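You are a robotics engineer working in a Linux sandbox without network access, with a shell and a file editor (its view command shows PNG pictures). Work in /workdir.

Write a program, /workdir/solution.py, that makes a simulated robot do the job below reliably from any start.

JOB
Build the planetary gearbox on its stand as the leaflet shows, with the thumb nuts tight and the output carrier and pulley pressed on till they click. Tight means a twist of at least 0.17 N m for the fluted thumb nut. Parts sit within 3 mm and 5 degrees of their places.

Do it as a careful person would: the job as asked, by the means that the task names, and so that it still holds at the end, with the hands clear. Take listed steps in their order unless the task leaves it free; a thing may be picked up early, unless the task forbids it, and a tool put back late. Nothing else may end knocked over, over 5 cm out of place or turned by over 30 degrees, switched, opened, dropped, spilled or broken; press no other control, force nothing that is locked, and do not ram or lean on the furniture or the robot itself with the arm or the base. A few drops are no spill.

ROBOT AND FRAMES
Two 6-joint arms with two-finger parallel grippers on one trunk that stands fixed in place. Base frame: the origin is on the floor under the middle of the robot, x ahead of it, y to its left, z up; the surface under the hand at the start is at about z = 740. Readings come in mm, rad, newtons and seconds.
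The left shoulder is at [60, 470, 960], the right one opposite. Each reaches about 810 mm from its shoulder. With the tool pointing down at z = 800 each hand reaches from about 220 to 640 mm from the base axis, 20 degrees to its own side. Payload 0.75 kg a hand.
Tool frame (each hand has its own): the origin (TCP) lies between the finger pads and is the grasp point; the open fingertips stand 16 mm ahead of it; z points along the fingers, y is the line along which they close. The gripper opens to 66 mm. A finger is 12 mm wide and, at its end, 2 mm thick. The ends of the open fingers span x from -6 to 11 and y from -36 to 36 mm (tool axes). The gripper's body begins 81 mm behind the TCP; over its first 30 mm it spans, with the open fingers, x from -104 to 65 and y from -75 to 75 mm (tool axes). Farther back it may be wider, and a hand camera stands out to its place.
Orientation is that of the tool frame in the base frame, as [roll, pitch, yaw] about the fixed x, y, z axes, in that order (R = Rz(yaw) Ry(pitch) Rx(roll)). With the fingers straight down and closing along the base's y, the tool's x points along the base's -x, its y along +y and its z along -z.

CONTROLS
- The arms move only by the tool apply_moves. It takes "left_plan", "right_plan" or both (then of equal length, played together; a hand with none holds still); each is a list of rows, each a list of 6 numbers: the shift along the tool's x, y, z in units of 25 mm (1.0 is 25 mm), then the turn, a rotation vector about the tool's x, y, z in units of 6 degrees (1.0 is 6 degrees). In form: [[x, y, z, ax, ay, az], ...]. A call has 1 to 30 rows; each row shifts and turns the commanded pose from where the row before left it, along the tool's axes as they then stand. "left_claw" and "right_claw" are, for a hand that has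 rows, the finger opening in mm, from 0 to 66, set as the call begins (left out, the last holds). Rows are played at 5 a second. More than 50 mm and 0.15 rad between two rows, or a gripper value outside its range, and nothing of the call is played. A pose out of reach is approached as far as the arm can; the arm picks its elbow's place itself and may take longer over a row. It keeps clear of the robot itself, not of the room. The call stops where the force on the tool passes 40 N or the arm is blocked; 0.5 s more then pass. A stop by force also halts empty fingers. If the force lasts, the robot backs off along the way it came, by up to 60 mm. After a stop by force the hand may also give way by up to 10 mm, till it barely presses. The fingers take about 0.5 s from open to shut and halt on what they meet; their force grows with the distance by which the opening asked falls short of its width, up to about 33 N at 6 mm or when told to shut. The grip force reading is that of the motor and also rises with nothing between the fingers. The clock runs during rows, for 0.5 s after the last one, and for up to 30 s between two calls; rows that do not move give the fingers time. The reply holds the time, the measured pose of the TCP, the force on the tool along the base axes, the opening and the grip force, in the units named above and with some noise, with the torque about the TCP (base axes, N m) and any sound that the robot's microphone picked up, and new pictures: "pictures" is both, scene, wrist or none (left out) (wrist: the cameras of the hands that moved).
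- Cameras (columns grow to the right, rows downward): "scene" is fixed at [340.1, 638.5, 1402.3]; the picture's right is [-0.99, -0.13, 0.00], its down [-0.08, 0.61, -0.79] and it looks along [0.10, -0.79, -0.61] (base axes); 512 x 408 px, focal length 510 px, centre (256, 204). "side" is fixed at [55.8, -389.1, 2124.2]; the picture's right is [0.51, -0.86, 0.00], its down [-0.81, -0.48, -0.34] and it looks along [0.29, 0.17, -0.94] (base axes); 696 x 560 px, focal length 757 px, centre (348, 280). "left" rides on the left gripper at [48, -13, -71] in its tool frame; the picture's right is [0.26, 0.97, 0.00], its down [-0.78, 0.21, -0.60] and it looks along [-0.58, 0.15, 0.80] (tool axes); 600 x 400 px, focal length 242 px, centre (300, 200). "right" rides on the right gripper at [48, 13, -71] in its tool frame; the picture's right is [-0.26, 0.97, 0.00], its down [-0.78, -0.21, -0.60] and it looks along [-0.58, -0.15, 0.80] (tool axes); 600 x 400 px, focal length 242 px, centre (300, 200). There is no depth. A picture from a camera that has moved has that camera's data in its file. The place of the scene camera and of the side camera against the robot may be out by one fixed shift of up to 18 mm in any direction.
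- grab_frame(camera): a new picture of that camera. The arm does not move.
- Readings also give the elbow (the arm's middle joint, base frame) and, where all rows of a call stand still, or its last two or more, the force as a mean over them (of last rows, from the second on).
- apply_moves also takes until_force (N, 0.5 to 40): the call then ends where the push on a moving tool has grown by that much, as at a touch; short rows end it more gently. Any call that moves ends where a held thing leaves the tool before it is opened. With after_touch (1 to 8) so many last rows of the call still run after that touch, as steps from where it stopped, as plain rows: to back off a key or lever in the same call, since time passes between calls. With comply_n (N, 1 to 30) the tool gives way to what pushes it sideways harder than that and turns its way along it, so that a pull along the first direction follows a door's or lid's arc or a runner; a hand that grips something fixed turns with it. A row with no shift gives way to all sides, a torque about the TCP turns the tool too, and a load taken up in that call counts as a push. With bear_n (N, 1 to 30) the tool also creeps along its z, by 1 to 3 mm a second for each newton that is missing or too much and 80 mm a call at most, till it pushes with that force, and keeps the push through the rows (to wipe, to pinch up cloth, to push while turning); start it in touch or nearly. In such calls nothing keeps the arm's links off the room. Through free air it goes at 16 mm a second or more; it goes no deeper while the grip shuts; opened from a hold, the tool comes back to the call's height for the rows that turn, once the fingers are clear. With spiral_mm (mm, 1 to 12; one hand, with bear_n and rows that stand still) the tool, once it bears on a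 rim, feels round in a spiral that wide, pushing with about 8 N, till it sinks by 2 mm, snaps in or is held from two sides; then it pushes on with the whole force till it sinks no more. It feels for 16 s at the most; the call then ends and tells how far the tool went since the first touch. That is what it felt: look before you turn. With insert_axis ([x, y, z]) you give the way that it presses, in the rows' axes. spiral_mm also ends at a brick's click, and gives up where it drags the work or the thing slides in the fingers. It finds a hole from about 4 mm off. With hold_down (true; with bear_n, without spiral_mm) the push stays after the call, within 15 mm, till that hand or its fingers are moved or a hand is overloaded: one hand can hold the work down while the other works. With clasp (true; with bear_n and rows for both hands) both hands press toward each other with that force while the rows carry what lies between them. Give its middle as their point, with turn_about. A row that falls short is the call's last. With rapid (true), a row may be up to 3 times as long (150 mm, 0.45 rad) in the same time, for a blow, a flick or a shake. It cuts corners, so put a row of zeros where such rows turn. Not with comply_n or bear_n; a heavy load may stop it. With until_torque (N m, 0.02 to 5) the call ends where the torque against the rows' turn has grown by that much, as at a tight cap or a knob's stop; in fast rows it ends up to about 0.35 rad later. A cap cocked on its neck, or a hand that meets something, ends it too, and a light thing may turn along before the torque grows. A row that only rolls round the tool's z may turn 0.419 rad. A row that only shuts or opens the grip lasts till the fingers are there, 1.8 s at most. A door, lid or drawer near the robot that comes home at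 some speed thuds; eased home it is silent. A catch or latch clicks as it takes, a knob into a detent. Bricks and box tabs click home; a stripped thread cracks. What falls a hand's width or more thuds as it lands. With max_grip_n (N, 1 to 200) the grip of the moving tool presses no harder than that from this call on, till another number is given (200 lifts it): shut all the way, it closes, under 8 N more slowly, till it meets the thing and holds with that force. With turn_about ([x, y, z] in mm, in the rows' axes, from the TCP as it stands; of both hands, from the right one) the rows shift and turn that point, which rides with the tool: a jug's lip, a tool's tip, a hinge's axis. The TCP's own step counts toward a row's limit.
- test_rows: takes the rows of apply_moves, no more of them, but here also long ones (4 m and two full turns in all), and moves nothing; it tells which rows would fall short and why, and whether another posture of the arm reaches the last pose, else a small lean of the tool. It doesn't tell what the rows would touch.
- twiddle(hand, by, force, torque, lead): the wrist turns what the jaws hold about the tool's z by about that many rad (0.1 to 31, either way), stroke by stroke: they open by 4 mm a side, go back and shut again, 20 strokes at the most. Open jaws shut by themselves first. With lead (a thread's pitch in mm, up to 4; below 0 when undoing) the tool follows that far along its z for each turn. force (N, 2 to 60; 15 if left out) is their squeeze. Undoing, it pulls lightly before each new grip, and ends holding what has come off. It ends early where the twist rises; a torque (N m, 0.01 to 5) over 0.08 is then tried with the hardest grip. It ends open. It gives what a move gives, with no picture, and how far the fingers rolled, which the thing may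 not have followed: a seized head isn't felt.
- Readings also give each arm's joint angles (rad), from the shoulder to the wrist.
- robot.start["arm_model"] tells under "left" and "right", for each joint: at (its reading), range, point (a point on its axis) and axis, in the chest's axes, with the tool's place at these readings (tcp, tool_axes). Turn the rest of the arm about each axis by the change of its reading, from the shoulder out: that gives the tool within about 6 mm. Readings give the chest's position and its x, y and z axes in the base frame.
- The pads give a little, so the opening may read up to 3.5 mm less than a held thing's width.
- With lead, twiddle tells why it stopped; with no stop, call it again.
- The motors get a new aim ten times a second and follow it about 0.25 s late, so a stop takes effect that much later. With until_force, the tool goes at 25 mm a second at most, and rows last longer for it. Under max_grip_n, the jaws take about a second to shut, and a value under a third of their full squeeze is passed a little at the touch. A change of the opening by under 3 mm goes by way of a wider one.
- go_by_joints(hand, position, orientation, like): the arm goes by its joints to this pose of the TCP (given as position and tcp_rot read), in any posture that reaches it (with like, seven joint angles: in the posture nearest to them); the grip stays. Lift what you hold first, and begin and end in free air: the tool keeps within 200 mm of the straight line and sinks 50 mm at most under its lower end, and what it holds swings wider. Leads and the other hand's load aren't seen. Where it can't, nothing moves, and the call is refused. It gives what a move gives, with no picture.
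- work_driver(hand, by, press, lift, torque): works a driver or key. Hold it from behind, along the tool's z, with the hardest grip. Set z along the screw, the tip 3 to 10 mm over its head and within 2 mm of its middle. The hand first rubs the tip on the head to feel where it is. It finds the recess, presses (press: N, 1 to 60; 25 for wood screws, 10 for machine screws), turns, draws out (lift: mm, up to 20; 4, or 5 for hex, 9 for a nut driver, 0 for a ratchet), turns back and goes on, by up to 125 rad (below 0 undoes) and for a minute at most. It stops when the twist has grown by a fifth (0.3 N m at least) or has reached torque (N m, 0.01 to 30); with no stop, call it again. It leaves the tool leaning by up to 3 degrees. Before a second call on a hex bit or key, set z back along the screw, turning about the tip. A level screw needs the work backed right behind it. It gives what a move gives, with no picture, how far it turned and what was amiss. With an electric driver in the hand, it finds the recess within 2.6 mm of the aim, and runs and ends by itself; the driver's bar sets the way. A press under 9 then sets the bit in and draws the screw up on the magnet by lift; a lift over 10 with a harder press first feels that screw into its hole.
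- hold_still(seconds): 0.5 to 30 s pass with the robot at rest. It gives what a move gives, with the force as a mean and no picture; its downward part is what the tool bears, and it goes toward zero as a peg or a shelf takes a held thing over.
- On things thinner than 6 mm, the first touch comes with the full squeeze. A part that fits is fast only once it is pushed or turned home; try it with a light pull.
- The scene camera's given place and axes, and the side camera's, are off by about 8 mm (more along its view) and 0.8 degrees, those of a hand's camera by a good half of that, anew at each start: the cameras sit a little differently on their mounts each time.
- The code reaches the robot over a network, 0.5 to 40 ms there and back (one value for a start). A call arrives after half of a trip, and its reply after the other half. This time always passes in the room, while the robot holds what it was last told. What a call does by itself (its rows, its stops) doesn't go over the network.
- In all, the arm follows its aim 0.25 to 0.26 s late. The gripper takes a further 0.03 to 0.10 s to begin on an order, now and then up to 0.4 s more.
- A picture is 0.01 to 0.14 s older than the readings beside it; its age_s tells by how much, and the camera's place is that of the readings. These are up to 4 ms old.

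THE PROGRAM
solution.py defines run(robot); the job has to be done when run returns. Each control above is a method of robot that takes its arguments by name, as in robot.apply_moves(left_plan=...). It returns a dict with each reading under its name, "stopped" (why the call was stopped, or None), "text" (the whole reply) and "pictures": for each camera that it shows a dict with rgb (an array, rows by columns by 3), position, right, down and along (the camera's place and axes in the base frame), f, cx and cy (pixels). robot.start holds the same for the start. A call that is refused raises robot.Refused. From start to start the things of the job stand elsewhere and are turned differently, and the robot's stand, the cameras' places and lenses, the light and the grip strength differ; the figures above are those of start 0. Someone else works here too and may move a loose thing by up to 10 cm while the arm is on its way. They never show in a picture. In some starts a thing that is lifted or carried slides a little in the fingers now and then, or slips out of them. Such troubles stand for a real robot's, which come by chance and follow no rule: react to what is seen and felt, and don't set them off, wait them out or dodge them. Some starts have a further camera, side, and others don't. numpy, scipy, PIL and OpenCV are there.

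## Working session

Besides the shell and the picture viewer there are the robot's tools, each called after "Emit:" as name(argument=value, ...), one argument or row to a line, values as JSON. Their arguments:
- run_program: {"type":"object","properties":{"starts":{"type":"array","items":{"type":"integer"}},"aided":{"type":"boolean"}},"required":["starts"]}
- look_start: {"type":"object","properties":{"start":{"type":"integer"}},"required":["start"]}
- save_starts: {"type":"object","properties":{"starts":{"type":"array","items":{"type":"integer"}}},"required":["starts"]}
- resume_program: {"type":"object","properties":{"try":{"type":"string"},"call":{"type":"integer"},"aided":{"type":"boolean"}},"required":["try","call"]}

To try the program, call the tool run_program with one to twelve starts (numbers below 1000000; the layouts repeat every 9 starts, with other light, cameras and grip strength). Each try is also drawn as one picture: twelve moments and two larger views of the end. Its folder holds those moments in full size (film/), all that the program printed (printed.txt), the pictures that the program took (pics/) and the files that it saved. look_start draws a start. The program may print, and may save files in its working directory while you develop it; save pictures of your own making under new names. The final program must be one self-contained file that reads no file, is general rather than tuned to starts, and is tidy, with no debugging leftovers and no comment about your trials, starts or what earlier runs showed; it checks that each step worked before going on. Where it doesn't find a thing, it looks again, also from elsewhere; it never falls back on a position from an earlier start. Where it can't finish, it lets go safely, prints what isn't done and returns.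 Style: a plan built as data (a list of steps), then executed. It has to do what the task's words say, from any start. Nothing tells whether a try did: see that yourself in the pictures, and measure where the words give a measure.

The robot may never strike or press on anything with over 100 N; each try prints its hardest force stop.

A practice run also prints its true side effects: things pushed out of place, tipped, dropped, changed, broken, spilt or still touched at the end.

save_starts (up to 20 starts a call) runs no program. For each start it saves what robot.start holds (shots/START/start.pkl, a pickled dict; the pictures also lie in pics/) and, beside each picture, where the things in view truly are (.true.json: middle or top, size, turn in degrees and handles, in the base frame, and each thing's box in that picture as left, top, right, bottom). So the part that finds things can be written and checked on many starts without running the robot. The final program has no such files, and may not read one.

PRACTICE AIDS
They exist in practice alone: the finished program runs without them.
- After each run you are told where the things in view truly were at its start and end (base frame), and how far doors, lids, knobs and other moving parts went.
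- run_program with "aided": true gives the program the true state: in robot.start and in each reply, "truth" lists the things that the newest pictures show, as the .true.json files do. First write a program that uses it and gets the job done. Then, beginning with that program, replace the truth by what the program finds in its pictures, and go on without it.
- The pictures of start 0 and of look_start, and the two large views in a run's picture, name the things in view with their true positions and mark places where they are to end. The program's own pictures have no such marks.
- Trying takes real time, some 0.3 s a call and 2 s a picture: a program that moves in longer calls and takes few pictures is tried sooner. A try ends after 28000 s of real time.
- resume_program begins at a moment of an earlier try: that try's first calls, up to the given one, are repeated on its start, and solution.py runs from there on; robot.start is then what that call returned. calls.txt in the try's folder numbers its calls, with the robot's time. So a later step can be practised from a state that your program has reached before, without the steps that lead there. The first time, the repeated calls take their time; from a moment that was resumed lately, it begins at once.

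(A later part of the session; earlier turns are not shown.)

```bash
cd /workdir && ls && wc -l src/* && cat src/10_geometry* src/20_shapes* src/25_parts*
```

```text
bprior.pkl
bstate.pkl
build.py
bundle.py
dev.py
dims.pkl
fingerfit.py
kin0.py
lib0.py
mont.py
notes.sh
pics
plot.py
py
runs
seg.pkl
shots
solution.py
src
start0
sum.sh
truth.py
v
x
   88 src/10_geometry.py
  135 src/20_shapes.py
   63 src/25_parts.py
  187 src/30_vision.py
   82 src/40_gripper.py
  249 src/50_arm.py
  153 src/60_map.py
  130 src/65_finding.py
  115 src/70_planner.py
  164 src/80_scout.py
  506 src/90_builder.py
 1872 total
from collections import namedtuple
from contextlib import suppress

import cv2
import numpy as np
from scipy.spatial import ConvexHull
from scipy.spatial.transform import Rotation

UP = np.array([0.0, 0.0, 1.0])


# ---------------------------------------------------------------- frames

def rot_y(a):
    c, s = np.cos(a), np.sin(a)
    return np.array([[c, 0, s], [0, 1, 0], [-s, 0, c]])


def rot_z(a):
    c, s = np.cos(a), np.sin(a)
    return np.array([[c, -s, 0], [s, c, 0], [0, 0, 1]])


def frame(place=(0, 0, 0), axes=None):
    """A rigid pose as a 4 x 4 matrix."""
    T = np.eye(4)
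    T[:3, 3] = place
    if axes is not None:
        T[:3, :3] = axes
    return T


def upright(x, y, z, yaw=0.0):
    return frame((x, y, z), rot_z(yaw))


def inv(T):
    return frame(-T[:3, :3].T @ T[:3, 3], T[:3, :3].T)


def carry(T, points):
    return np.asarray(points, float) @ T[:3, :3].T + T[:3, 3]


def from_twist(v):
    """The pose of a shift (mm) and a rotation vector (rad)."""
    return frame(v[:3], cv2.Rodrigues(np.array(v[3:], float))[0])


def to_twist(T):
    return np.r_[T[:3, 3], Rotation.from_matrix(T[:3, :3]).as_rotvec()]


def adjoint(T):
    """Takes a small twist from the frame T into the frame that T is given in."""
    R = T[:3, :3]
    return np.block([[R, np.cross(T[:3, 3], R.T).T], [np.zeros((3, 3)), R]])


def shifted(T, by):
    return frame(T[:3, 3] + by, T[:3, :3])


def yaw_of(T):
    return np.arctan2(T[1, 0] - T[0, 1], T[0, 0] + T[1, 1])


def tilt_of(T):
    return np.arccos(np.clip(T[2, 2], -1, 1))


def levelled(T):
    return upright(*T[:3, 3], yaw_of(T))


def wrap(angle, period=2 * np.pi):
    return (angle + period / 2) % period - period / 2


def norm(v):
    return np.linalg.norm(v, axis=-1)


def variances(*spreads):
    return np.diag(np.square(spreads))


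rad, deg = np.radians, np.degrees


# ---------------------------------------------------------------- shapes
# An outline is a function of x, y that is negative inside; a part is a stack of extruded outlines.

def disc(r, x0=0.0, y0=0.0):
    return lambda x, y: np.hypot(x - x0, y - y0) - r


def plate(half_x, half_y, corner=0.0, x0=0.0):
    def outline(x, y):
        a, b = abs(x - x0) - half_x + corner, abs(y) - half_y + corner
        return np.hypot(np.maximum(a, 0), np.maximum(b, 0)) + np.minimum(np.maximum(a, b), 0) - corner
    return outline


def turned(outline, angle):
    c, s = np.cos(angle), np.sin(angle)
    return lambda x, y: outline(c * x + s * y, c * y - s * x)


def join(*outlines):
    return lambda x, y: np.min([o(x, y) for o in outlines], 0)


def both(*outlines):
    return lambda x, y: np.max([o(x, y) for o in outlines], 0)


def cut(outline, *holes):
    return lambda x, y: np.maximum(outline(x, y), -join(*holes)(x, y))


def around(count, outline):
    """So many copies of an outline that lies about the x axis."""
    def copies(x, y):
        a, r = wrap(np.arctan2(y, x), 2 * np.pi / count), np.hypot(x, y)
        return outline(r * np.cos(a), r * np.sin(a))
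    return copies


def toothed(count, radii, half_widths):
    """A gear with a tooth on the x axis, from the tooth's half width at some radii."""
    def tooth(x, y):
        return np.maximum(abs(y) - np.interp(x, radii, half_widths), x - radii[-1])
    return join(disc(radii[0]), around(count, tooth))


class Shape:
    """A solid with the edges that a camera can see on it."""
    CELL = 0.2

    def __init__(self, layers, marks=(), size=30.0, turns=0, spacing=1.0):
        self.layers, self.turns, self.spacing, self.size = layers, turns, spacing, size
        self.period = 2 * np.pi / turns if turns else 0.0
        self.top = max(z1 for _, z1, _ in layers)
        axis = np.arange(-size, size + self.CELL, self.CELL)
        x, y = np.meshgrid(axis, axis, indexing="ij")
        heights = np.arange(-1, self.top + 1, self.CELL / 2) + self.CELL / 4
        self.plan, self.storeys = np.zeros(x.shape, np.uint16), np.zeros(len(heights), np.uint16)
        self.walls, rims, relief = [], [], np.zeros(x.shape)
        for k, (z0, z1, outline) in enumerate(layers):
            inside = outline(x, y) < 0
            self.plan[inside] |= 1 << k
            relief[inside] = np.maximum(relief[inside], z1)
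            self.storeys[(heights > z0) & (heights < z1)] |= 1 << k
            for points, normals in self.loops(outline, inside):
                self.walls.append((z0, z1, points, normals))
                rims += [self.rim(points, normals, z, True) for z in (z0, z1)]
        for z, outline in marks:
            rims += [self.rim(p, n, z, False) for p, n in self.loops(outline, outline(x, y) < 0)]
        self.rims = np.vstack(rims)
        self.relief = np.stack([x, y, relief], -1)[::3, ::3][relief[::3, ::3] > 0]
        sides = [np.c_[p, np.full(len(p), z)] for z0, z1, p, _ in self.walls for z in np.arange(z0, z1, 1.0)]
        self.cloud = np.vstack([self.relief, *sides])
        self.radius = max(norm(points).max() for _, _, points, _ in self.walls)

    def loops(self, outline, inside):
        """The outline's closed curves as points with outward normals."""
        for contour in cv2.findContours(inside.astype(np.uint8), cv2.RETR_LIST, cv2.CHAIN_APPROX_NONE)[0]:
            step = max(1, min(int(self.spacing / self.CELL), len(contour) // 20))
            p = contour[::step, 0, ::-1] * self.CELL - self.size
            for _ in range(3):
                g = np.stack([outline(*(p + d).T) - outline(*(p - d).T) for d in 0.02 * np.eye(2)], 1) / 0.04
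                p = p - g * (outline(*p.T) / np.maximum(norm(g) ** 2, 0.3))[:, None]
            yield p, g / np.maximum(norm(g), 1e-6)[:, None]

    def rim(self, points, normals, z, creases_only):
        """Rows of point, tangent and the direction into free air, along a level edge."""
        P, N = np.c_[points, np.full(len(points), z)], np.c_[normals, np.zeros(len(points))]
        sides = np.stack([a * N + b * UP for a in (-1, 1) for b in (-1, 1)])
        free = ~self.solid(P + 0.3 * sides)
        out = (sides * free[..., None]).sum(0)
        keep = (free.sum(0) % 2 == 1) if creases_only else norm(out) > 0
        return np.c_[P, np.cross(UP, N), out / np.maximum(norm(out), 1e-6)[:, None]][keep]

    def solid(self, p):
        i = np.clip(((p[..., :2] + self.size) / self.CELL + 0.5).astype(np.int32), 0, len(self.plan) - 1)
        k = np.clip(((p[..., 2] + 1) * (2 / self.CELL)).astype(np.int32), 0, len(self.storeys) - 1)
        return (self.plan[i[..., 0], i[..., 1]] & self.storeys[k]) > 0

    def edges(self, eye):
        """The level edges, and the upright ones that bound the walls as seen from the eye."""
        rows = [self.rims]
        for z0, z1, p, n in self.walls:
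            facing = ((eye[:2] - p) * n).sum(1)
            heights = np.arange(z0 + 0.6, z1 - 0.3, self.spacing)
            for i in np.flatnonzero(facing * np.roll(facing, 1) < 0):
                j = i - 1
                w = facing[j] / (facing[j] - facing[i])
                at, out = p[j] + w * (p[i] - p[j]), n[j] + w * (n[i] - n[j])
                if n[i] @ n[j] < 0.85:
                    ends = np.array([n[i], n[j]])
                    if abs(np.linalg.det(ends)) > 0.3:
                        at = np.linalg.solve(ends, [n[i] @ p[i], n[j] @ p[j]])
                edge = np.tile(np.r_[at, 0, UP, out / max(norm(out), 1e-6), 0], (len(heights), 1))
                edge[:, 2] = heights
                rows.append(edge)
        return np.vstack(rows)

    def hides(self, points, eye):
        """Which of the points (in this shape's frame) the solid hides from the eye."""
        ray = eye - points
        length = norm(ray)
        ray = ray / length[:, None] + 1e-9
        r = self.radius + 0.5
        a, b = (np.array([-r, -r, 0]) - points) / ray, (np.array([r, r, self.top]) - points) / ray
        enter, leave = np.maximum(np.minimum(a, b).max(1), 0), np.minimum(np.maximum(a, b).min(1), length)
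        hidden, near = np.zeros(len(points), bool), np.flatnonzero(leave > enter)
        if len(near):
            steps = np.linspace(0, 1, int(min((leave - enter)[near].max() / 0.8, 90)) + 3, dtype=np.float32) ** 1.3
            t = (enter[near, None] + (leave - enter)[near, None] * steps).astype(np.float32)
            along = points[near, None].astype(np.float32) + ray[near, None].astype(np.float32) * t[..., None]
            hidden[near] = self.solid(along).any(1)
        return hidden


# ---------------------------------------------------------------- the parts, each standing on z = 0 about its own axis

TABLE = 740.0
STUD_CIRCLE, PIN_CIRCLE = 50.0, 24.0

# pinch, width: the height of the fingertips on the part, and its width there.
# seat, entry: the height over the table of the part's underside when it is home, and where it first meets its guide.
# clear: how far over its seat the fingers are still sure to be clear. let_go: from where it is left to slide home.
# leeway: by how much more it may seem to stand high, and yet be past the last edge that it can catch on.
Fitting = namedtuple("Fitting", "pinch width seat entry clear let_go leeway", defaults=[0.0, 0.0, 3.2])
FITTING = {"motor": Fitting(46.0, 4.8, 6.0, 15.7),
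           "ring": Fitting(16.5, 9.4, 44.0, 101.0),
           "carrier": Fitting(20.0, 6.8, 49.1, 67.5),
           "sun": Fitting(14.5, 14.6, 54.3, 67.5, clear=2.5, let_go=2.5),
           "planet": Fitting(14.5, 14.6, 54.3, 79.5, clear=4.5, let_go=4.5),
           "output": Fitting(32.0, 9.9, 73.2, 79.5),
           "bridge": Fitting(30.0, 35.6, 65.4, 102.0),
           "nut": Fitting(7.5, 23.0, 92.2, 101.0, clear=6.2, let_go=6.2, leeway=1.6),
           "bearing": Fitting(5.5, 25.5, 95.3, 123.0, clear=4.0, let_go=1.5, leeway=2.5),
           "collar": Fitting(4.0, 16.8, 103.2, 123.0),
           "pulley": Fitting(6.0, 28.0, 112.0, 123.0)}


def make_shapes():
    lugs = lambda r: around(3, disc(r, STUD_CIRCLE))
    arms = around(3, plate((STUD_CIRCLE + 8) / 2, 8, 7.99, (STUD_CIRCLE + 8) / 2))
    pins = lambda r: around(4, disc(r, PIN_CIRCLE))
    square = turned(plate(24.6, 24.6, 7.9), np.pi / 4)
    chamfered = lambda across: both(plate(21.12, 21.12), turned(plate(across, across), np.pi / 4))
    teeth = toothed(12, (9.47, 11.3, 12.0, 13.0, 13.65), (1.48, 1.37, 1.27, 0.85, 0.4))
    inner_teeth = turned(toothed(36, (34.85, 38.57), (2.58, 0.76)), rad(5))
    housing = join(disc(44.2), arms)
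    flutes = lambda x, y: np.hypot(x, y) - 11.33 - 0.6 * (1 - 2 * abs(np.sin(4 * np.arctan2(y, x))) ** 1.3)
    screws = lambda x, y: np.hypot(abs(x) - 56.3, abs(y) - 52.6) - 2.3
    tube = lambda outer, bore: cut(disc(outer), disc(bore))
    gear = lambda bore: Shape([(0, 9.8, cut(teeth, disc(bore))), (9.8, 18.6, tube(7.32, bore))],
                              size=15, turns=12, spacing=0.6)
    return {
        "stand": Shape([(0, 5.8, plate(66, 62, 10.7)), (5.8, 15.7, cut(plate(25.4, 25.4), plate(21.45, 21.45))),
                        (5.8, 43.9, lugs(7.3)), (43.9, 101, lugs(2.55))], [(5.8, screws)],
                       size=70, turns=1, spacing=1.6),
        "motor": Shape([(0, 8.9, chamfered(26.9)), (8.9, 29.6, chamfered(25.1)),
                        (29.6, 37.8, cut(chamfered(26.9), turned(around(4, disc(1.2, 21.9)), np.pi / 4))),
                        (37.8, 39.6, disc(10.9)), (39.6, 61.3, disc(2.4))], [(29.6, chamfered(26.9))],
                       size=24, turns=4),
        "ring": Shape([(0, 4.8, cut(housing, disc(11.6), lugs(3.3))), (4.8, 20.9, cut(housing, inner_teeth, lugs(3.3)))],
                      size=60, turns=3, spacing=1.2),
        "carrier": Shape([(0, 4.9, cut(square, disc(2.55))), (4.9, 30.4, pins(3.4))], size=33, turns=4),
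        "sun": gear(2.57),
        "planet": gear(3.53),
        "output": Shape([(0, 6.9, cut(square, pins(3.6))), (6.9, 49.6, disc(4.93))], size=33, turns=4),
        "bridge": Shape([(0, 19.8, cut(lugs(7.8), lugs(3.3))),
                         (19.8, 25.8, cut(join(arms, disc(17.8)), lugs(3.3), disc(6.2))),
                         (25.8, 29.9, tube(17.8, 6.2)), (29.9, 35.3, tube(17.8, 13.0))], size=60, turns=3, spacing=1.2),
        "nut": Shape([(0, 3.6, tube(7.4, 3.2)), (3.6, 14.7, cut(flutes, disc(3.2)))], [(14.7, disc(4.46))],
                     size=14, turns=8, spacing=0.6),
        "bearing": Shape([(0, 7.85, tube(12.9, 5.45))], [(7.85, disc(10.7)), (7.85, disc(7.65))], size=14, spacing=0.7),
        "collar": Shape([(0, 7.3, tube(8.4, 5.25))], size=10, spacing=0.6),
        "pulley": Shape([(0, 5.2, tube(8.5, 5.1)), (5.2, 6.5, tube(14, 5.1)), (6.5, 14.7, tube(11.5, 5.1)),
                         (14.7, 15.8, tube(14, 5.1))], size=15, spacing=0.7),
    }
```

```bash
cd /workdir && cat src/30_vision* src/40_gripper* 
```

```text
# ---------------------------------------------------------------- fitting shapes to pictures

class View:
    """One picture from a hand's camera. Its pose (camera to world) is our latest belief."""

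    def __init__(self, arm):
        picture = arm.reply["pictures"][arm.side]
        self.arm, self.q, self.gap = arm, arm.q, arm.gap
        self.rgb, self.f = picture["rgb"], picture["f"]
        self.centre = np.array([picture["cx"], picture["cy"]]) - 0.5
        axes = np.array([picture["right"], picture["down"], picture["along"]], float).T
        self.pose = frame(picture["position"], Rotation.from_matrix(axes).as_matrix())
        level = max(np.percentile(self.rgb[::4, ::4].max(2), 75), 40)
        self.tone = cv2.GaussianBlur(np.sqrt((self.rgb.astype(np.float32) + 6) / np.float32(level)), (0, 0), 0.6)
        self._strength = None

    def clear(self, points):
        """Which points (world) are in the picture and not behind a finger."""
        local = carry(inv(self.pose), points)
        keep, eye = self.inside(self.pixels(local)) & (local[:, 2] > 15), self.arm.eye()
        keep[keep] = ~fingers_hide(carry(eye, local[keep]), eye[:3, 3], self.gap)
        return keep

    def pixels(self, in_camera):
        return self.f * in_camera[..., :2] / np.maximum(in_camera[..., 2:], 1.0) + self.centre

    def project(self, points):
        return self.pixels(carry(inv(self.pose), points))

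    def on_level(self, uv, z):
        """Where the rays through these pixels meet the height z."""
        uv = np.asarray(uv, float)
        ray = np.concatenate([(uv - self.centre) / self.f, np.ones(uv.shape[:-1] + (1,))], -1) @ self.pose[:3, :3].T
        return self.pose[:3, 3] + ray * ((z - self.pose[2, 3]) / np.minimum(ray[..., 2:], -1e-3))

    def inside(self, uv, margin=3):
        return ((uv > margin) & (uv < np.array(self.rgb.shape[1::-1]) - 1 - margin)).all(-1)

    def sample(self, image, uv):
        return cv2.remap(image, uv.astype(np.float32), None, cv2.INTER_LINEAR, borderMode=cv2.BORDER_REPLICATE)

    def strength(self):
        """How much of an edge there is at each pixel, for each of eight directions of its normal."""
        if self._strength is None:
            gx, gy = (cv2.Sobel(self.tone, cv2.CV_32F, *d) / 8 for d in ((1, 0), (0, 1)))
            xx, yy, xy = (gx * gx).sum(2), (gy * gy).sum(2), (gx * gy).sum(2)
            size, angle = np.sqrt(xx + yy), np.arctan2(2 * xy, xx - yy) / 2
            size = size * size / (size * size + 0.03 ** 2)
            maps = [size * np.cos(angle - np.float32(k * np.pi / 8)) ** 8 for k in range(8)]
            self._strength = np.stack([cv2.GaussianBlur(m, (0, 0), 1.2) - cv2.blur(m, (15, 15)) for m in maps])
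        return self._strength


def visible_edges(view, shape, T, others=(), limit=700):
    """Points and tangents (world) of the edges in sight on a shape at T. others: the (shape, pose) in the way."""
    eye = view.pose[:3, 3]
    e = shape.edges(carry(inv(T), eye))
    e = e[::int(len(e) / (2.5 * limit)) + 1]
    rows = np.c_[carry(T, e[:, :3]), e[:, 3:6] @ T[:3, :3].T, e[:, 6:] @ T[:3, :3].T]
    rows = rows[view.clear(rows[:, :3])]
    for solid, pose in [(shape, T), *others]:
        back = inv(pose)
        rows = rows[~solid.hides(carry(back, rows[:, :3] + 0.4 * rows[:, 6:]), carry(back, eye))]
    return rows[:, :3], rows[:, 3:6]


def image_normals(view, local, tangents):
    along = tangents[:, :2] - local[:, :2] * tangents[:, 2:] / local[:, 2:]
    length = norm(along)
    return np.c_[-along[:, 1], along[:, 0]] / np.maximum(length, 1e-6)[:, None], length


def direction_of(normals):
    return np.round(np.arctan2(normals[:, 1], normals[:, 0]) / (np.pi / 8)).astype(int) % 8


def best_shift(view, points, tangents, reach):
    """The shift in pixels that lays these edges best onto the picture's, and how well."""
    if len(points) < 12:
        return np.zeros(2), -1.0
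    step = len(points) // 260 + 1
    back = inv(view.pose)
    local = carry(back, points[::step])
    normals, _ = image_normals(view, local, tangents[::step] @ back[:3, :3].T)
    kind = direction_of(normals)
    maps = view.strength()
    total = np.zeros((2 * reach + 1, 2 * reach + 1), np.float32)
    height, width = maps.shape[1:]
    for k, (u, v) in zip(kind, np.round(view.pixels(local)).astype(int)):
        u0, u1, v0, v1 = max(u - reach, 0), min(u + reach + 1, width), max(v - reach, 0), min(v + reach + 1, height)
        if u1 > u0 and v1 > v0:
            total[v0 - v + reach:v1 - v + reach, u0 - u + reach:u1 - u + reach] += maps[k, v0:v1, u0:u1]
    v, u = np.unravel_index(total.argmax(), total.shape)
    return np.array([u - reach, v - reach], float), float(total.max() / len(kind))


class EdgeSearch:
    """The picture's edges that lie across model edges, within some pixels of them."""

    def __init__(self, view, local, tangents, reach):
        self.view, self.origin = view, view.pixels(local)
        self.normals, length = image_normals(view, local, tangents)
        self.weight = np.minimum(length, 1.0)
        offsets = np.arange(-reach - 1, reach + 1.01, 0.5)
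        line = self.origin[:, None] + self.normals[:, None] * offsets[:, None]
        side = self.normals[:, None, ::-1] * [1, -1]
        profile = sum(view.sample(view.tone, line + s * side) for s in (-1, 0, 1)) / 3
        slope = norm(profile[:, 2:] - profile[:, :-2])
        before, here, after = slope[:, :-2], slope[:, 1:-1], slope[:, 2:]
        self.offsets = offsets[2:-2] + 0.25 * np.clip((before - after) / np.minimum(before - 2 * here + after, -1e-6), -1, 1)
        self.strength = ((here > before) & (here >= after)) * here ** 2 / (here ** 2 + 0.035 ** 2)

    def pull(self, local, blur):
        """For each point: the pixels to its edge, the trust in it, and pixels per mm of its motion."""
        now = ((self.view.pixels(local) - self.origin) * self.normals).sum(1)
        gap = self.offsets - now[:, None]
        w = self.strength * np.exp(-0.5 * (gap / blur) ** 2)
        total = w.sum(1)
        slope = np.c_[self.normals, -(self.normals * local[:, :2]).sum(1) / local[:, 2]] * self.view.f / local[:, 2:]
        return (w * gap).sum(1) / (total + 1e-9), self.weight * total / (total + 0.25), slope


class Fit:
    """Lays edges onto the picture's by a small rigid motion, given in the pivot's frame with a prior covariance.
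    Holds that motion, its information matrix, and the count and share of edge points that met an edge."""

    def __init__(self, view, points, tangents, pivot, prior, start=np.zeros(6), blurs=(2.5, 1.8, 1.2, 0.9, 0.7)):
        back, self.pivot = inv(pivot), pivot
        points, tangents = carry(back, points), tangents @ back[:3, :3].T
        motion, to_camera, stiffness = from_twist(start), inv(view.pose) @ pivot, np.linalg.inv(prior)
        for round_, blur in enumerate(blurs):
            if round_ % 2 == 0:
                T = to_camera @ motion
                search = EdgeSearch(view, carry(T, points), tangents @ T[:3, :3].T, int(2.5 * blur + 1.5))
            for _ in range(3):
                moved = carry(motion, points)
                gap, trust, slope = search.pull(carry(to_camera, moved), blur)
                slope = slope @ to_camera[:3, :3]
                J = np.c_[slope, np.cross(moved - motion[:3, 3], slope)]
                w = trust * 0.5 / blur ** 2
                self.information = J.T @ (J * w[:, None])
                step = np.linalg.solve(self.information + stiffness, J.T @ (w * gap) - stiffness @ to_twist(motion))
                motion = frame(motion[:3, 3] + step[:3], from_twist(step)[:3, :3] @ motion[:3, :3])
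        self.twist, self.pose = to_twist(motion), pivot @ motion
        self.count = float((trust * (abs(gap) < 0.8)).sum())
        self.share = self.count / search.weight.sum()
        self.surprise = float(np.sqrt(self.twist @ stiffness @ self.twist))


def yaw_guesses(shape, farthest):
    """Turns about the shape's axis up to this angle, so close together that no tooth is taken for its neighbour."""
    step = min(0.13, 3 / shape.radius)
    count = int(min(farthest, shape.period / 2) / step)
    return [np.r_[np.zeros(5), step * k] for k in range(-count, count + 1)]


def match(view, shape, T, prior, others=(), guesses=(np.zeros(6),), farthest=45):
    """The best Fit of a shape expected at T, from some first guesses of its motion. None where it is out of sight."""
    middle = np.array([0, 0, shape.top / 2])
    image = lambda twist: view.project(carry(T @ from_twist(twist), middle))
    G = np.stack([image(d) - image(-d) for d in 0.001 * np.eye(6)], 1) / 0.002
    spread = G @ prior @ G.T + np.eye(2)
    reach = int(max(3 * np.sqrt(np.linalg.eigvalsh(spread)[1]), 3))
    gain, starts = prior @ G.T @ np.linalg.inv(spread), []
    for guess in guesses:
        shift, score = best_shift(view, *visible_edges(view, shape, T @ from_twist(guess), others, 260), min(reach, farthest))
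        starts.append((score, guess + gain @ shift))
    fits = []
    for _, start in sorted(starts, key=lambda s: -s[0])[:2 + len(starts) // 8]:
        for blurs in ((3.5, 2.5, 1.8, 1.2),) * (reach > 8) + ((1.8, 1.2, 0.9, 0.7),):
            back = T @ inv(T @ from_twist(start))
            points, tangents = visible_edges(view, shape, T @ from_twist(start), others)
            if len(points) < 25:
                break
            fit = Fit(view, carry(back, points), tangents @ back[:3, :3].T, T, prior, start, blurs)
            start = fit.twist
        else:
            fits.append(fit)
    return max(fits, key=lambda fit: fit.share, default=None)


def agreement(views, shape, T):
    """The mean share of its edges that some pictures show of a shape at T."""
    fits = [match(view, shape, T, variances(1, 1, 1, 0.005, 0.005, 0.01), farthest=3) for view in views]
    return np.mean([fit.share if fit else 0 for fit in fits])


# ---------------------------------------------------------------- the gripper, in its tool frame

TIP = np.array([0.5, 0.0, 16.4])       # the wedge-shaped fingers pinch with their end edges
OPEN = 66.0
FINGER_EDGES = np.array([[8.47, 0.04, 16.6, -0.74, -0.17, 16.33], [-3.04, 0.17, 13.55, -25.31, 6.34, -47.68],
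                         [0.83, 2.03, -2.04, -18.25, 7.22, -55.25], [1.81, 2.04, -3.16, 9.89, 6.29, -44.03],
                         [7.73, 3.55, 14.73, 18.7, 26.34, -38.87]]).reshape(-1, 2, 3)
# Each block is two level rectangles: x from, x to, y from, y to, z.
FINGER_BLOCKS = [((-2, 8.5, 0, 2.6, 16.4), (-22, 19, 5.6, 26, -38)), ((-22, 27, 5.6, 27, -38), (-30, 27, 8, 27, -81))]
BODY_BLOCKS = [((-25, 25, -75, 75, -81), (-25, 25, -75, 75, -111)), ((25, 65, -28, 28, -66), (25, 65, -28, 28, -95)),
               ((-104, -62, -24, 24, -101), (-116, -25, -24, 24, -127)), ((-35, 35, -35, 35, -111), (-35, 35, -35, 35, -230))]


def block_skin(block, spacing):
    """Points all over a block's surface."""
    front, back = np.array(block, float)
    spans = np.maximum(front[[1, 3]] - front[[0, 2]], back[[1, 3]] - back[[0, 2]])
    counts = [int(s / spacing) + 2 for s in (*spans, front[4] - back[4])]
    a, b, c = np.meshgrid(*(np.linspace(0, 1, n) for n in counts), indexing="ij")
    skin = (a % 1 == 0) | (b % 1 == 0) | (c % 1 == 0)
    a, b, box = a[skin], b[skin], front + c[skin][:, None] * (back - front)
    return np.c_[box[:, 0] + a * (box[:, 1] - box[:, 0]), box[:, 2] + b * (box[:, 3] - box[:, 2]), box[:, 4]]


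FINGER_SKIN = np.vstack([block_skin(FINGER_BLOCKS[0], 3.0), block_skin(FINGER_BLOCKS[1], 6.0)])
BODY_SKIN = np.vstack([block_skin(block, 8.0) for block in BODY_BLOCKS])
FINGER_FACES = [np.unique(ConvexHull(block_skin(block, 1000)).equations.round(4), axis=0) for block in FINGER_BLOCKS]


def both_fingers(points, gap):
    one = points + [0, gap / 2, 0]
    return np.vstack([one, one * [1, -1, 1]])


def fingers_hide(points, eye, gap, margin=0.8):
    """Which points the fingers hide from the eye, all in the tool frame."""
    hidden = np.zeros(len(points), bool)
    for side in (1, -1):
        p, e = (np.asarray(v) * [1, side, 1] - [0, gap / 2, 0] for v in (points, eye))
        for faces in FINGER_FACES:
            closing = (p - e) @ faces[:, :3].T
            t = (margin - faces[:, 3] - faces[:, :3] @ e) / (closing + 1e-9)
            hidden |= np.where(closing < 0, t, 0).max(1) < np.minimum(np.where(closing < 0, 1, t).min(1), 1)
    return hidden


def finger_edges(gap):
    counts = (8, 40, 30, 20, 36)
    points = np.vstack([a + (b - a) * np.linspace(0.08, 0.9, n)[:, None] for (a, b), n in zip(FINGER_EDGES, counts)])
    along = FINGER_EDGES[:, 1] - FINGER_EDGES[:, 0]
    return both_fingers(points, gap), both_fingers(np.repeat(along / norm(along)[:, None], counts, 0), 0)


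def find_mount(view):
    """The camera's true pose in the tool frame, from where it sees the fingers, and the share of edges found."""
    given = inv(view.arm.nominal(view.q)) @ view.pose
    points, tangents = finger_edges(view.gap)
    local = carry(inv(given), points[::2])
    normals, _ = image_normals(view, local, tangents[::2] @ given[:3, :3])
    maps = np.stack([cv2.GaussianBlur(m, (0, 0), 2.0) for m in view.strength()])
    shifts = np.mgrid[-12:12.1:1, -12:12.1:1, -21:21.1:1.5].reshape(3, -1).T
    uv = view.pixels(local - shifts[:, None])
    u, v = np.moveaxis(np.clip(np.round(uv).astype(int), 0, np.array(maps.shape[:0:-1]) - 1), -1, 0)
    view.pose = given @ frame(shifts[(maps[direction_of(normals), v, u] * view.inside(uv)).mean(1).argmax()])
    seen = view.inside(view.project(points), 6)
    fit = Fit(view, points[seen], tangents[seen], view.pose, variances(4, 4, 6, 0.007, 0.007, 0.007))
    return view.pose @ inv(from_twist(fit.twist)), fit.share


def leaning(tip, heading, lean):
    """The tool pose with its TIP at this point, the fingers level with each other and pointing down and toward
    the heading. The camera is then uppermost and, at a lean of 36 degrees, looks straight down."""
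    axes = rot_z(heading) @ rot_y(-lean) @ np.diag([1.0, -1.0, -1.0])
    return frame(np.asarray(tip, float) - axes @ TIP, axes)


def stance(T):
    """The tip, heading and lean of a tool pose."""
    heading = np.arctan2(T[0, 1], -T[1, 1])
    return carry(T, TIP), heading, np.arctan2(T[0, 2] * np.cos(heading) + T[1, 2] * np.sin(heading), -T[2, 2])
```

```bash
cd /workdir && cat src/50_arm* src/60_map*
```

```text
# ---------------------------------------------------------------- an arm

UPPER_ARM, ELBOW_OFFSET, FOREARM, HAND = np.hypot(300, 60), np.arctan2(60, 300), 300.0, 199.7
LOWEST = np.array([-3.0, -1.75, ELBOW_OFFSET + 0.26, -2.95, -1.75, -2.95])
HIGHEST = np.array([3.0, 1.19, 3.0, 2.95, 2.1, 2.95])
STRAIGHT_WRIST = 0.2
SAG = np.array([0, -0.016, -0.002, 0, 0, 0])              # aim less joint angle, in the middle of the play
PLAY = np.array([0.0015, 0.014, 0.005, 0.002, 0.002, 0.002])
NO_LAG = np.zeros(6)
CRUISE = TABLE + 165                                      # the fingertips' height over everything on the table


def chain(q):
    """The tool pose as seen from the shoulder, and the axis and a point of each joint."""
    turret = rot_z(q[0])
    forearm = turret @ rot_y(q[1] + q[2])
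    wrist = forearm @ rot_z(q[3])
    tool = wrist @ rot_y(q[4]) @ rot_z(q[5])
    elbow = UPPER_ARM * (turret @ rot_y(q[1] + ELBOW_OFFSET))[:, 2]
    centre = elbow + FOREARM * forearm[:, 2]
    axes = np.array([UP, turret[:, 1], turret[:, 1], forearm[:, 2], wrist[:, 1], tool[:, 2]])
    return frame(centre + HAND * tool[:, 2], tool), axes, np.array([0 * UP, 0 * UP, elbow, centre, centre, centre])


def joints_for(T):
    """The inverse of chain, with the elbow up and the forearm always rolled to the same side."""
    centre = T[:3, 3] - HAND * T[:3, 2]
    span = norm(centre)
    bend = np.arccos(np.clip((span ** 2 - UPPER_ARM ** 2 - FOREARM ** 2) / (2 * UPPER_ARM * FOREARM), -1, 1))
    q0, q2 = np.arctan2(centre[1], centre[0]), bend + ELBOW_OFFSET
    q1 = np.arccos(centre[2] / span) - np.arctan2(FOREARM * np.sin(bend), UPPER_ARM + FOREARM * np.cos(bend)) - ELBOW_OFFSET
    M = (rot_z(q0) @ rot_y(q1 + q2)).T @ T[:3, :3]
    way = 1 if M[1, 2] > 0 else -1
    return np.array([q0, q1, q2, np.arctan2(way * M[1, 2], way * M[0, 2]), way * np.arccos(np.clip(M[2, 2], -1, 1)),
                     np.arctan2(way * M[2, 1], -way * M[2, 0])])


def nearest_twin(q, near):
    """Of the two wrist postures that give the same pose, the one nearer to a given one."""
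    twins = near + wrap(np.array([q, q + [0, 0, 0, np.pi, -2 * q[4], np.pi]]) - near)
    return twins[norm(twins - near).argmin()]


def jacobian(q, point=np.zeros(3)):
    """How a point of the tool shifts and turns (base axes) with each joint."""
    T, axes, places = chain(q)
    return np.r_[np.cross(axes, carry(T, point) - places).T, axes.T]


def to_spare(q):
    """How far each joint is from its limits, and the wrist from being straight."""
    spare = np.minimum(q - LOWEST, HIGHEST - q)
    spare[4] = min(spare[4], abs(q[4]) - STRAIGHT_WRIST)
    return spare


class Mishap(Exception):
    """This attempt has failed, but another may work."""


class Arm:
    """One arm: its readings, what it was last told, and how it truly differs from its readings."""
    # The spread of self.errors: joint offsets, droop of four joints, the shoulder's place, the camera's mount.
    SPREAD = np.r_[[0.04] * 6, [0.02] * 4, 2, 2, 4, [0.4] * 3, [0.003] * 3]

    def __init__(self, robot, side):
        self.robot, self.side = robot, side
        self.signs = np.array([-1, 1, 1, -1, 1, -1]) if side == "left" else np.ones(6)
        self.shoulder = np.array(robot.start["chest position"]) + [60, 470 if side == "left" else -470, 0]
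        self.errors, self.mount, self.play = np.zeros(len(self.SPREAD)), None, np.zeros(6)
        self.usual_share = 0.66         # of a part's edges, this hand's camera makes out so many
        self.sounds = []
        self.load, self.least_gap = np.zeros((0, 3)), 0.0       # points of what it carries, and the gap that shows it there
        self.read(robot.start)
        self.aim = self.q

    # ---- geometry

    def nominal(self, q):
        return shifted(chain(q)[0], self.shoulder)

    def bent(self, q, errors):
        """By how much the links stand off from the joint readings."""
        T, axes, places = chain(q)
        levers = np.cross(axes[1:5], carry(T, [0, 0, -100]) - places[1:5])[:, 2] / 1000
        return errors[:6] + np.r_[0, errors[6:10] * levers, 0]

    def tool(self, q=None, errors=None):
        q, errors = self.q if q is None else q, self.errors if errors is None else errors
        return shifted(self.nominal(q + self.bent(q, errors)), errors[10:13])

    def eye(self, errors=None):
        return self.mount @ from_twist((self.errors if errors is None else errors)[13:])

    def solve(self, T, near=None):
        """The joint readings for a tool pose: in the usual posture, or with the wrist as near as can be to a given one."""
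        q = joints_for(shifted(T, -self.shoulder - self.errors[10:13]))
        q = q if near is None else nearest_twin(q, near)
        return q - self.bent(q, self.errors)

    def bearing(self, point):
        return np.arctan2(point[1] - self.shoulder[1], point[0] - self.shoulder[0])

    # ---- talking to the robot

    def read(self, reply):
        get = lambda name: np.array(reply[f"{self.side}_{name}"], float)
        q = get("joint angles")[[0, 1, 3, 4, 5, 6]] * self.signs
        T, told = self.nominal(q), Rotation.from_euler("xyz", get("tcp_rot"))
        miss = np.r_[get("position") - T[:3, 3], (told * Rotation.from_matrix(T[:3, :3].T)).as_rotvec(), np.zeros(6)]
        weights = 1 / np.r_[[0.07] * 3, [0.0005] * 9]
        self.q = q + np.linalg.lstsq(np.r_[jacobian(q), np.eye(6)] * weights[:, None], miss * weights, rcond=None)[0]
        self.force = get("mean force" if f"{self.side}_mean force" in reply else "contact_force")
        self.torque, self.gap, self.reply = get("torque"), float(get("finger_gap")), reply
        if reply.get("heard"):
            self.sounds.append(str(reply["heard"]))

    def push(self):
        """How hard the tool bears down, going by the shoulder's torque, in which friction shows least."""
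        J = jacobian(self.q)[:, 1]
        return J @ np.r_[self.force, 1000 * self.torque] / J[2]

    def twist(self, point):
        """The torque that the tool bears about the upright through a point."""
        return self.torque[2] + np.cross(self.tool()[:3, 3] - point, self.force)[2] / 1000

    def heard(self, *words):
        return any(word in sound for word in words for sound in self.sounds)

    def note_aim(self, aim):
        self.play = np.clip(self.play + (aim - self.aim) / PLAY, -1, 1)
        self.aim = aim

    def send(self, aims, claw=None, **options):
        """Plays these joint aims as rows, after the fingers have moved. Returns whether all of them were played."""
        rows, last = [self.aim] * (claw is not None), self.aim
        for aim in np.clip(aims, LOWEST - 0.13, HIGHEST + 0.1):
            speed = np.max([abs(jacobian(q) @ (aim - last)) for q in np.linspace(last, aim, 5)], 0)
            count = int(max(norm(speed[:3]) / 40, norm(speed[3:]) / 0.12, abs(aim - last).max() / 0.2)) + 1
            rows += list(np.linspace(last, aim, count + 1)[1:])
            last = aim
        if claw is not None:
            options[self.side + "_claw"] = float(np.clip(claw, 0, OPEN))
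        for part in np.array_split(rows, (len(rows) + 29) // 30):
            poses = [self.nominal(q) for q in (self.aim, *part)]
            plan = [(to_twist(inv(a) @ b) / np.repeat([25, rad(6)], 3)).tolist() for a, b in zip(poses, poses[1:])]
            self.read(self.robot.apply_moves(**{self.side + "_plan": plan}, **options))
            for aim in part:
                self.note_aim(aim)
            if self.reply.get("heard"): say("HEARD", self.reply.get("heard"))  # dev
            stopped = self.reply["stopped"] or "short" in self.reply["text"]
            if stopped:
                say("STOP", self.side, self.reply["stopped"], [l[-70:] for l in self.reply["text"].split("\n") if "short" in l], F(self.q, 2))  # dev
                self.note_aim(self.q)
            if self.gap < self.least_gap:
                self.unload()
                raise Mishap("it has slipped out of the fingers")
            if stopped:
                return False
        return True

    def unload(self):
        self.load, self.least_gap = np.zeros((0, 3)), 0.0

    def rest(self, rows=2, **options):
        return self.send([self.aim] * rows, **options)

    # ---- motion

    def lag(self):
        """The shift and turn (base axes) by which the tool trails its aim, beyond the usual sag and play."""
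        aimed, got = chain(self.aim - SAG - PLAY * self.play)[0], chain(self.q)[0]
        return np.r_[aimed[:3, 3] - got[:3, 3], to_twist(aimed @ inv(got))[3:]]

    def follow(self, goals, lag=None, **options):
        """Goes through these joint angles, allowing for play, and for the lag that there is now unless one is given."""
        ahead, aims, play = from_twist(self.lag() if lag is None else lag), [], self.play
        for q, step in zip(goals, np.diff([self.q, *goals], axis=0)):
            play = np.clip(play + step / 0.002, -1, 1)
            if lag is not NO_LAG:
                T = chain(q)[0]
                q = nearest_twin(joints_for(frame(T[:3, 3] + ahead[:3, 3], ahead[:3, :3] @ T[:3, :3])), q)
            aims.append(q + SAG + PLAY * play)
        return self.send(aims, **options)

    def relax(self, lag):
        """Stops pushing against whatever the tool touches, given the lag that it had in free air."""
        self.follow([self.q] * 2, lag)

    def line(self, goal, step=25.0, **options):
        start = self.tool()
        turn, shift = to_twist(inv(start) @ goal)[3:], goal[:3, 3] - start[:3, 3]
        count = int(max(norm(shift) / step, norm(turn) / 0.1)) + 1
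        path = [self.q]
        for t in np.linspace(0, 1, count + 1)[1:]:
            path.append(self.solve(shifted(start @ from_twist(np.r_[0, 0, 0, turn * t]), shift * t), path[-1]))
        return self.follow(path[1:], **options)

    def too_low(self, T):
        """By how much the gripper at T, or its load, is too low to pass over everything on the table."""
        skin = carry(T, np.vstack([both_fingers(FINGER_SKIN, self.gap), BODY_SKIN]))
        return max(0, CRUISE - 5 - skin[:, 2].min(), CRUISE - 48 - carry(T, self.load)[:, 2].min(initial=np.inf))

    def travel(self, goal, **options):
        """Goes by the joints from one pose at cruising height to another, without dipping between them.
        The forearm only rolls while the wrist is bent. Where the wrist is straight the arm may falter, and goes on."""
        for _ in range(6):
            end = self.solve(goal)
            path = np.linspace(self.q, end, int(max(abs(end - self.q) / [0.06, 0.06, 0.1, 0.15, 0.08, 0.15])) + 2)[1:]
            rolls = np.cumsum(np.r_[abs(path[:-1, 4]) > STRAIGHT_WRIST, 1])
            path[:, 3::2] = self.q[3::2] + (rolls / rolls[-1])[:, None] * (end - self.q)[3::2]
            for q in path[:-1]:
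                T = self.tool(q)
                q[1] -= self.too_low(T) / norm(T[:2, 3] - self.shoulder[:2])
            if self.follow(path, NO_LAG, **options):
                return

    def nudge(self, shift, turn=np.zeros(3), point=TIP, **options):
        """One small move of a point of the tool, which leaves the sticky shoulder alone where that will do."""
        weights = 1 / np.array([0.15, 0.15, 0.6, 0.007, 0.007, 0.007])
        J, want = jacobian(self.q, point) * weights[:, None], np.r_[shift, turn] * weights

        def best(free):
            A = J * free
            dq = np.linalg.solve(A.T @ A + np.eye(6) / 0.05 ** 2, A.T @ want)
            return dq, norm(A @ dq - want)

        dq, _ = best(np.ones(6))
        if dq[1] * self.play[1] < 0.8 * abs(dq[1]):
            spared, miss = best(np.array([1, 0, 1, 1, 1, 1]))
            dq = spared if miss < 1.5 else dq
        way = np.sign(dq) * (abs(dq) > 0.0003)
        return self.send([self.aim + dq + 0.75 * PLAY * (way - self.play * abs(way))] * 2, **options)

    def miss(self, goal, point=TIP):
        """The shift of the point and the turn that would bring the tool to the goal."""
        T = self.tool()
        return carry(goal, point) - carry(T, point), Rotation.from_matrix(goal[:3, :3] @ T[:3, :3].T).as_rotvec()

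    def settle(self, goal, across=0.5, upward=1.0, point=TIP, tries=8):
        """Nudges the tool till it is this near to the goal."""
        for _ in range(tries):
            shift, turn = self.miss(goal, point)
            if norm(shift[:2]) < across and abs(shift[2]) < upward and norm(turn) < 0.02:
                return True
            self.nudge(0.85 * shift, 0.85 * turn, point)
        return False


# ---------------------------------------------------------------- the map: one Kalman filter over both arms and all things

SHAPES = make_shapes()
PICTURE_NOISE = variances(0.3, 0.3, 0.3, 0.0015, 0.0015, 0.0015)
NEW_FOUND = variances(60, 60, 0.05, 0.001, 0.001, 0.5)
GOOD_SHARE = 0.62                       # of a camera's usual share


def fit_noise(view, shape, T):
    """How far a fit may be out for all its edges. Bright parts look a little larger, and so nearer, than they are."""
    depth = np.r_[carry(inv(T), view.pose[:3, 3]) * 0.3 / shape.radius, 0, 0, 0]
    return variances(0.08, 0.08, 0.15, 0.003, 0.003, 0.002) + np.outer(depth, depth)


class Thing:
    def __init__(self, kind, pose, slot):
        self.kind, self.shape, self.slot = kind, SHAPES[kind], slot
        self.pose = pose                # in the world, or in the tool frame of its holder
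        self.holder, self.built_in = None, kind == "stand"

    @property
    def world(self):
        return self.pose if self.holder is None else self.holder.tool() @ self.pose

    @property
    def loose(self):
        return self.holder is None and not self.built_in

    @property
    def place(self):
        return self.world[:3, 3]


class Map:
    def __init__(self, arms):
        size = len(Arm.SPREAD)
        self.arms, self.things, self.jitter = arms, [], np.zeros(6)
        self.slots = {arm.side: slice(6 + k * size, 6 + (k + 1) * size) for k, arm in enumerate(arms)}
        self.cov = variances(*np.ones(6), *np.tile(Arm.SPREAD, len(arms)))

    def all(self, kind):
        return [thing for thing in self.things if thing.kind == kind]

    def add(self, kind, pose, cov):
        size = len(self.cov)
        self.cov = np.pad(self.cov, (0, 6))
        self.things.append(Thing(kind, pose, slice(size, size + 6)))
        self.loosen(self.things[-1].slot, cov)
        return self.things[-1]

    def loosen(self, slot, cov):
        self.cov[slot], self.cov[:, slot] = 0, 0
        self.cov[slot, slot] = cov

    def put(self, thing, pose, cov, holder=None):
        thing.pose, thing.holder = pose, holder
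        self.loosen(thing.slot, cov)

    def doubt_everything(self):
        """Keeps the estimates as first guesses only, so that pictures can be weighed anew."""
        for slot in self.slots.values():
            self.loosen(slot, variances(*Arm.SPREAD))
        for thing in self.things:
            self.loosen(thing.slot, NEW_FOUND)

    def shake(self, thing, cov):
        self.cov[thing.slot, thing.slot] += cov

    def camera(self, view, errors=None):
        return view.arm.tool(view.q, errors) @ from_twist(self.jitter) @ view.arm.eye(errors)

    def begin(self, view):
        """Turns to a new picture."""
        self.jitter = np.zeros(6)
        self.loosen(slice(0, 6), PICTURE_NOISE)
        view.pose, errors = self.camera(view), view.arm.errors
        view.slopes = np.zeros((6, self.slots[self.arms[-1].side].stop))
        view.slopes[:, :6] = adjoint(inv(view.arm.eye()))
        view.slopes[:, self.slots[view.arm.side]] = np.stack(
            [to_twist(inv(view.pose) @ self.camera(view, errors + d)) for d in 1e-5 * np.eye(len(errors))], 1) / 1e-5

    def pose_in(self, view, thing):
        return view.pose @ inv(view.arm.eye()) @ thing.pose if thing.holder is view.arm else thing.world

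    def in_the_way(self, view, T, shape, but=None):
        """The things that may hide some of a shape at T."""
        eye, found = view.pose[:3, 3], []
        ray = T[:3, 3] - eye
        for other in self.things:
            pose = self.pose_in(view, other)
            middle = carry(pose, [0, 0, other.shape.top / 2]) - eye
            nearest = ray * np.clip(middle @ ray / (ray @ ray), 0, 1)
            if other is not but and norm(middle - nearest) < shape.radius + other.shape.radius + other.shape.top / 2:
                found.append((other.shape, pose))
        return found

    def in_view(self, view, thing):
        local = carry(inv(view.pose) @ self.pose_in(view, thing), [0, 0, thing.shape.top / 2])
        return 20 < local[2] < 330 and view.inside(view.pixels(local), -0.5 * view.f * thing.shape.radius / local[2])

    def doubt(self, view, T):
        """How unsure the camera's pose is, as a covariance of motions in the frame T."""
        H = adjoint(inv(T) @ view.pose) @ view.slopes
        return H @ self.cov[:H.shape[1], :H.shape[1]] @ H.T

    def has_shifted(self, view, thing, wide):
        """Whether the thing fits the picture better at some way from where it was. If so, it is put there."""
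        self.begin(view)
        T = self.pose_in(view, thing)
        cov = self.cov[thing.slot, thing.slot] + fit_noise(view, thing.shape, T)
        others = self.in_the_way(view, T, thing.shape, thing)
        stayed = match(view, thing.shape, T, cov, others, farthest=3)
        if stayed is not None and stayed.share > 0.9 * view.arm.usual_share and stayed.surprise < 3:
            return False
        spread = np.sqrt(np.diag(wide))
        guesses = yaw_guesses(thing.shape, 2 * spread[5]) + [way * spread * np.eye(6)[k] for k in (3, 4) for way in (-1.3, 1.3)]
        moved = match(view, thing.shape, T, wide, others, guesses)
        say("shifted?", stayed and F([stayed.share, stayed.surprise], 2), moved and F(moved.share, 2) + " " + F(moved.twist[:3]) + " " + F(deg(moved.twist[3:])))  # dev
        to_beat = 0 if stayed is None else stayed.share * (1.2 if stayed.surprise < 3 else 1)
        if moved is None or moved.share < max(GOOD_SHARE * view.arm.usual_share, to_beat):
            return False
        self.put(thing, thing.pose @ from_twist(moved.twist), wide / 9, thing.holder)
        return True

    def sight(self, view, thing, near=False):
        """Looks for the thing where it is expected, and learns from it. Returns the Fit, with .good set."""
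        T = self.pose_in(view, thing)
        H = np.zeros((6, len(self.cov)))
        H[:, :view.slopes.shape[1]] = -adjoint(inv(T) @ view.pose) @ view.slopes
        if thing.holder is view.arm:
            H[:, :self.slots[view.arm.side].stop - 6] = 0
        H[:, thing.slot] = np.eye(6)
        S = H @ self.cov @ H.T + fit_noise(view, thing.shape, T)
        guesses = yaw_guesses(thing.shape, 0 if near else 2 * np.sqrt(S[5, 5]))
        fit = match(view, thing.shape, T, S, self.in_the_way(view, T, thing.shape, thing), guesses, 4 if near else 45)
        if fit is None:
            return None
        fit.good = fit.share > GOOD_SHARE * view.arm.usual_share and fit.count > 20 and fit.surprise < 6
        if fit.good:
            view.arm.usual_share += 0.03 * (fit.share - view.arm.usual_share)
            gain = self.cov @ H.T @ np.linalg.inv(S)
            self.cov = self.cov - gain @ (S - np.linalg.inv(np.linalg.inv(S) + fit.information)) @ gain.T
            self.cov = (self.cov + self.cov.T) / 2
            change = gain @ fit.twist
            self.jitter = self.jitter + change[:6]
            for arm in self.arms:
                arm.errors = arm.errors + change[self.slots[arm.side]]
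            for other in self.things:
                other.pose = other.pose @ from_twist(change[other.slot])
            view.pose = self.camera(view)
        return fit
```

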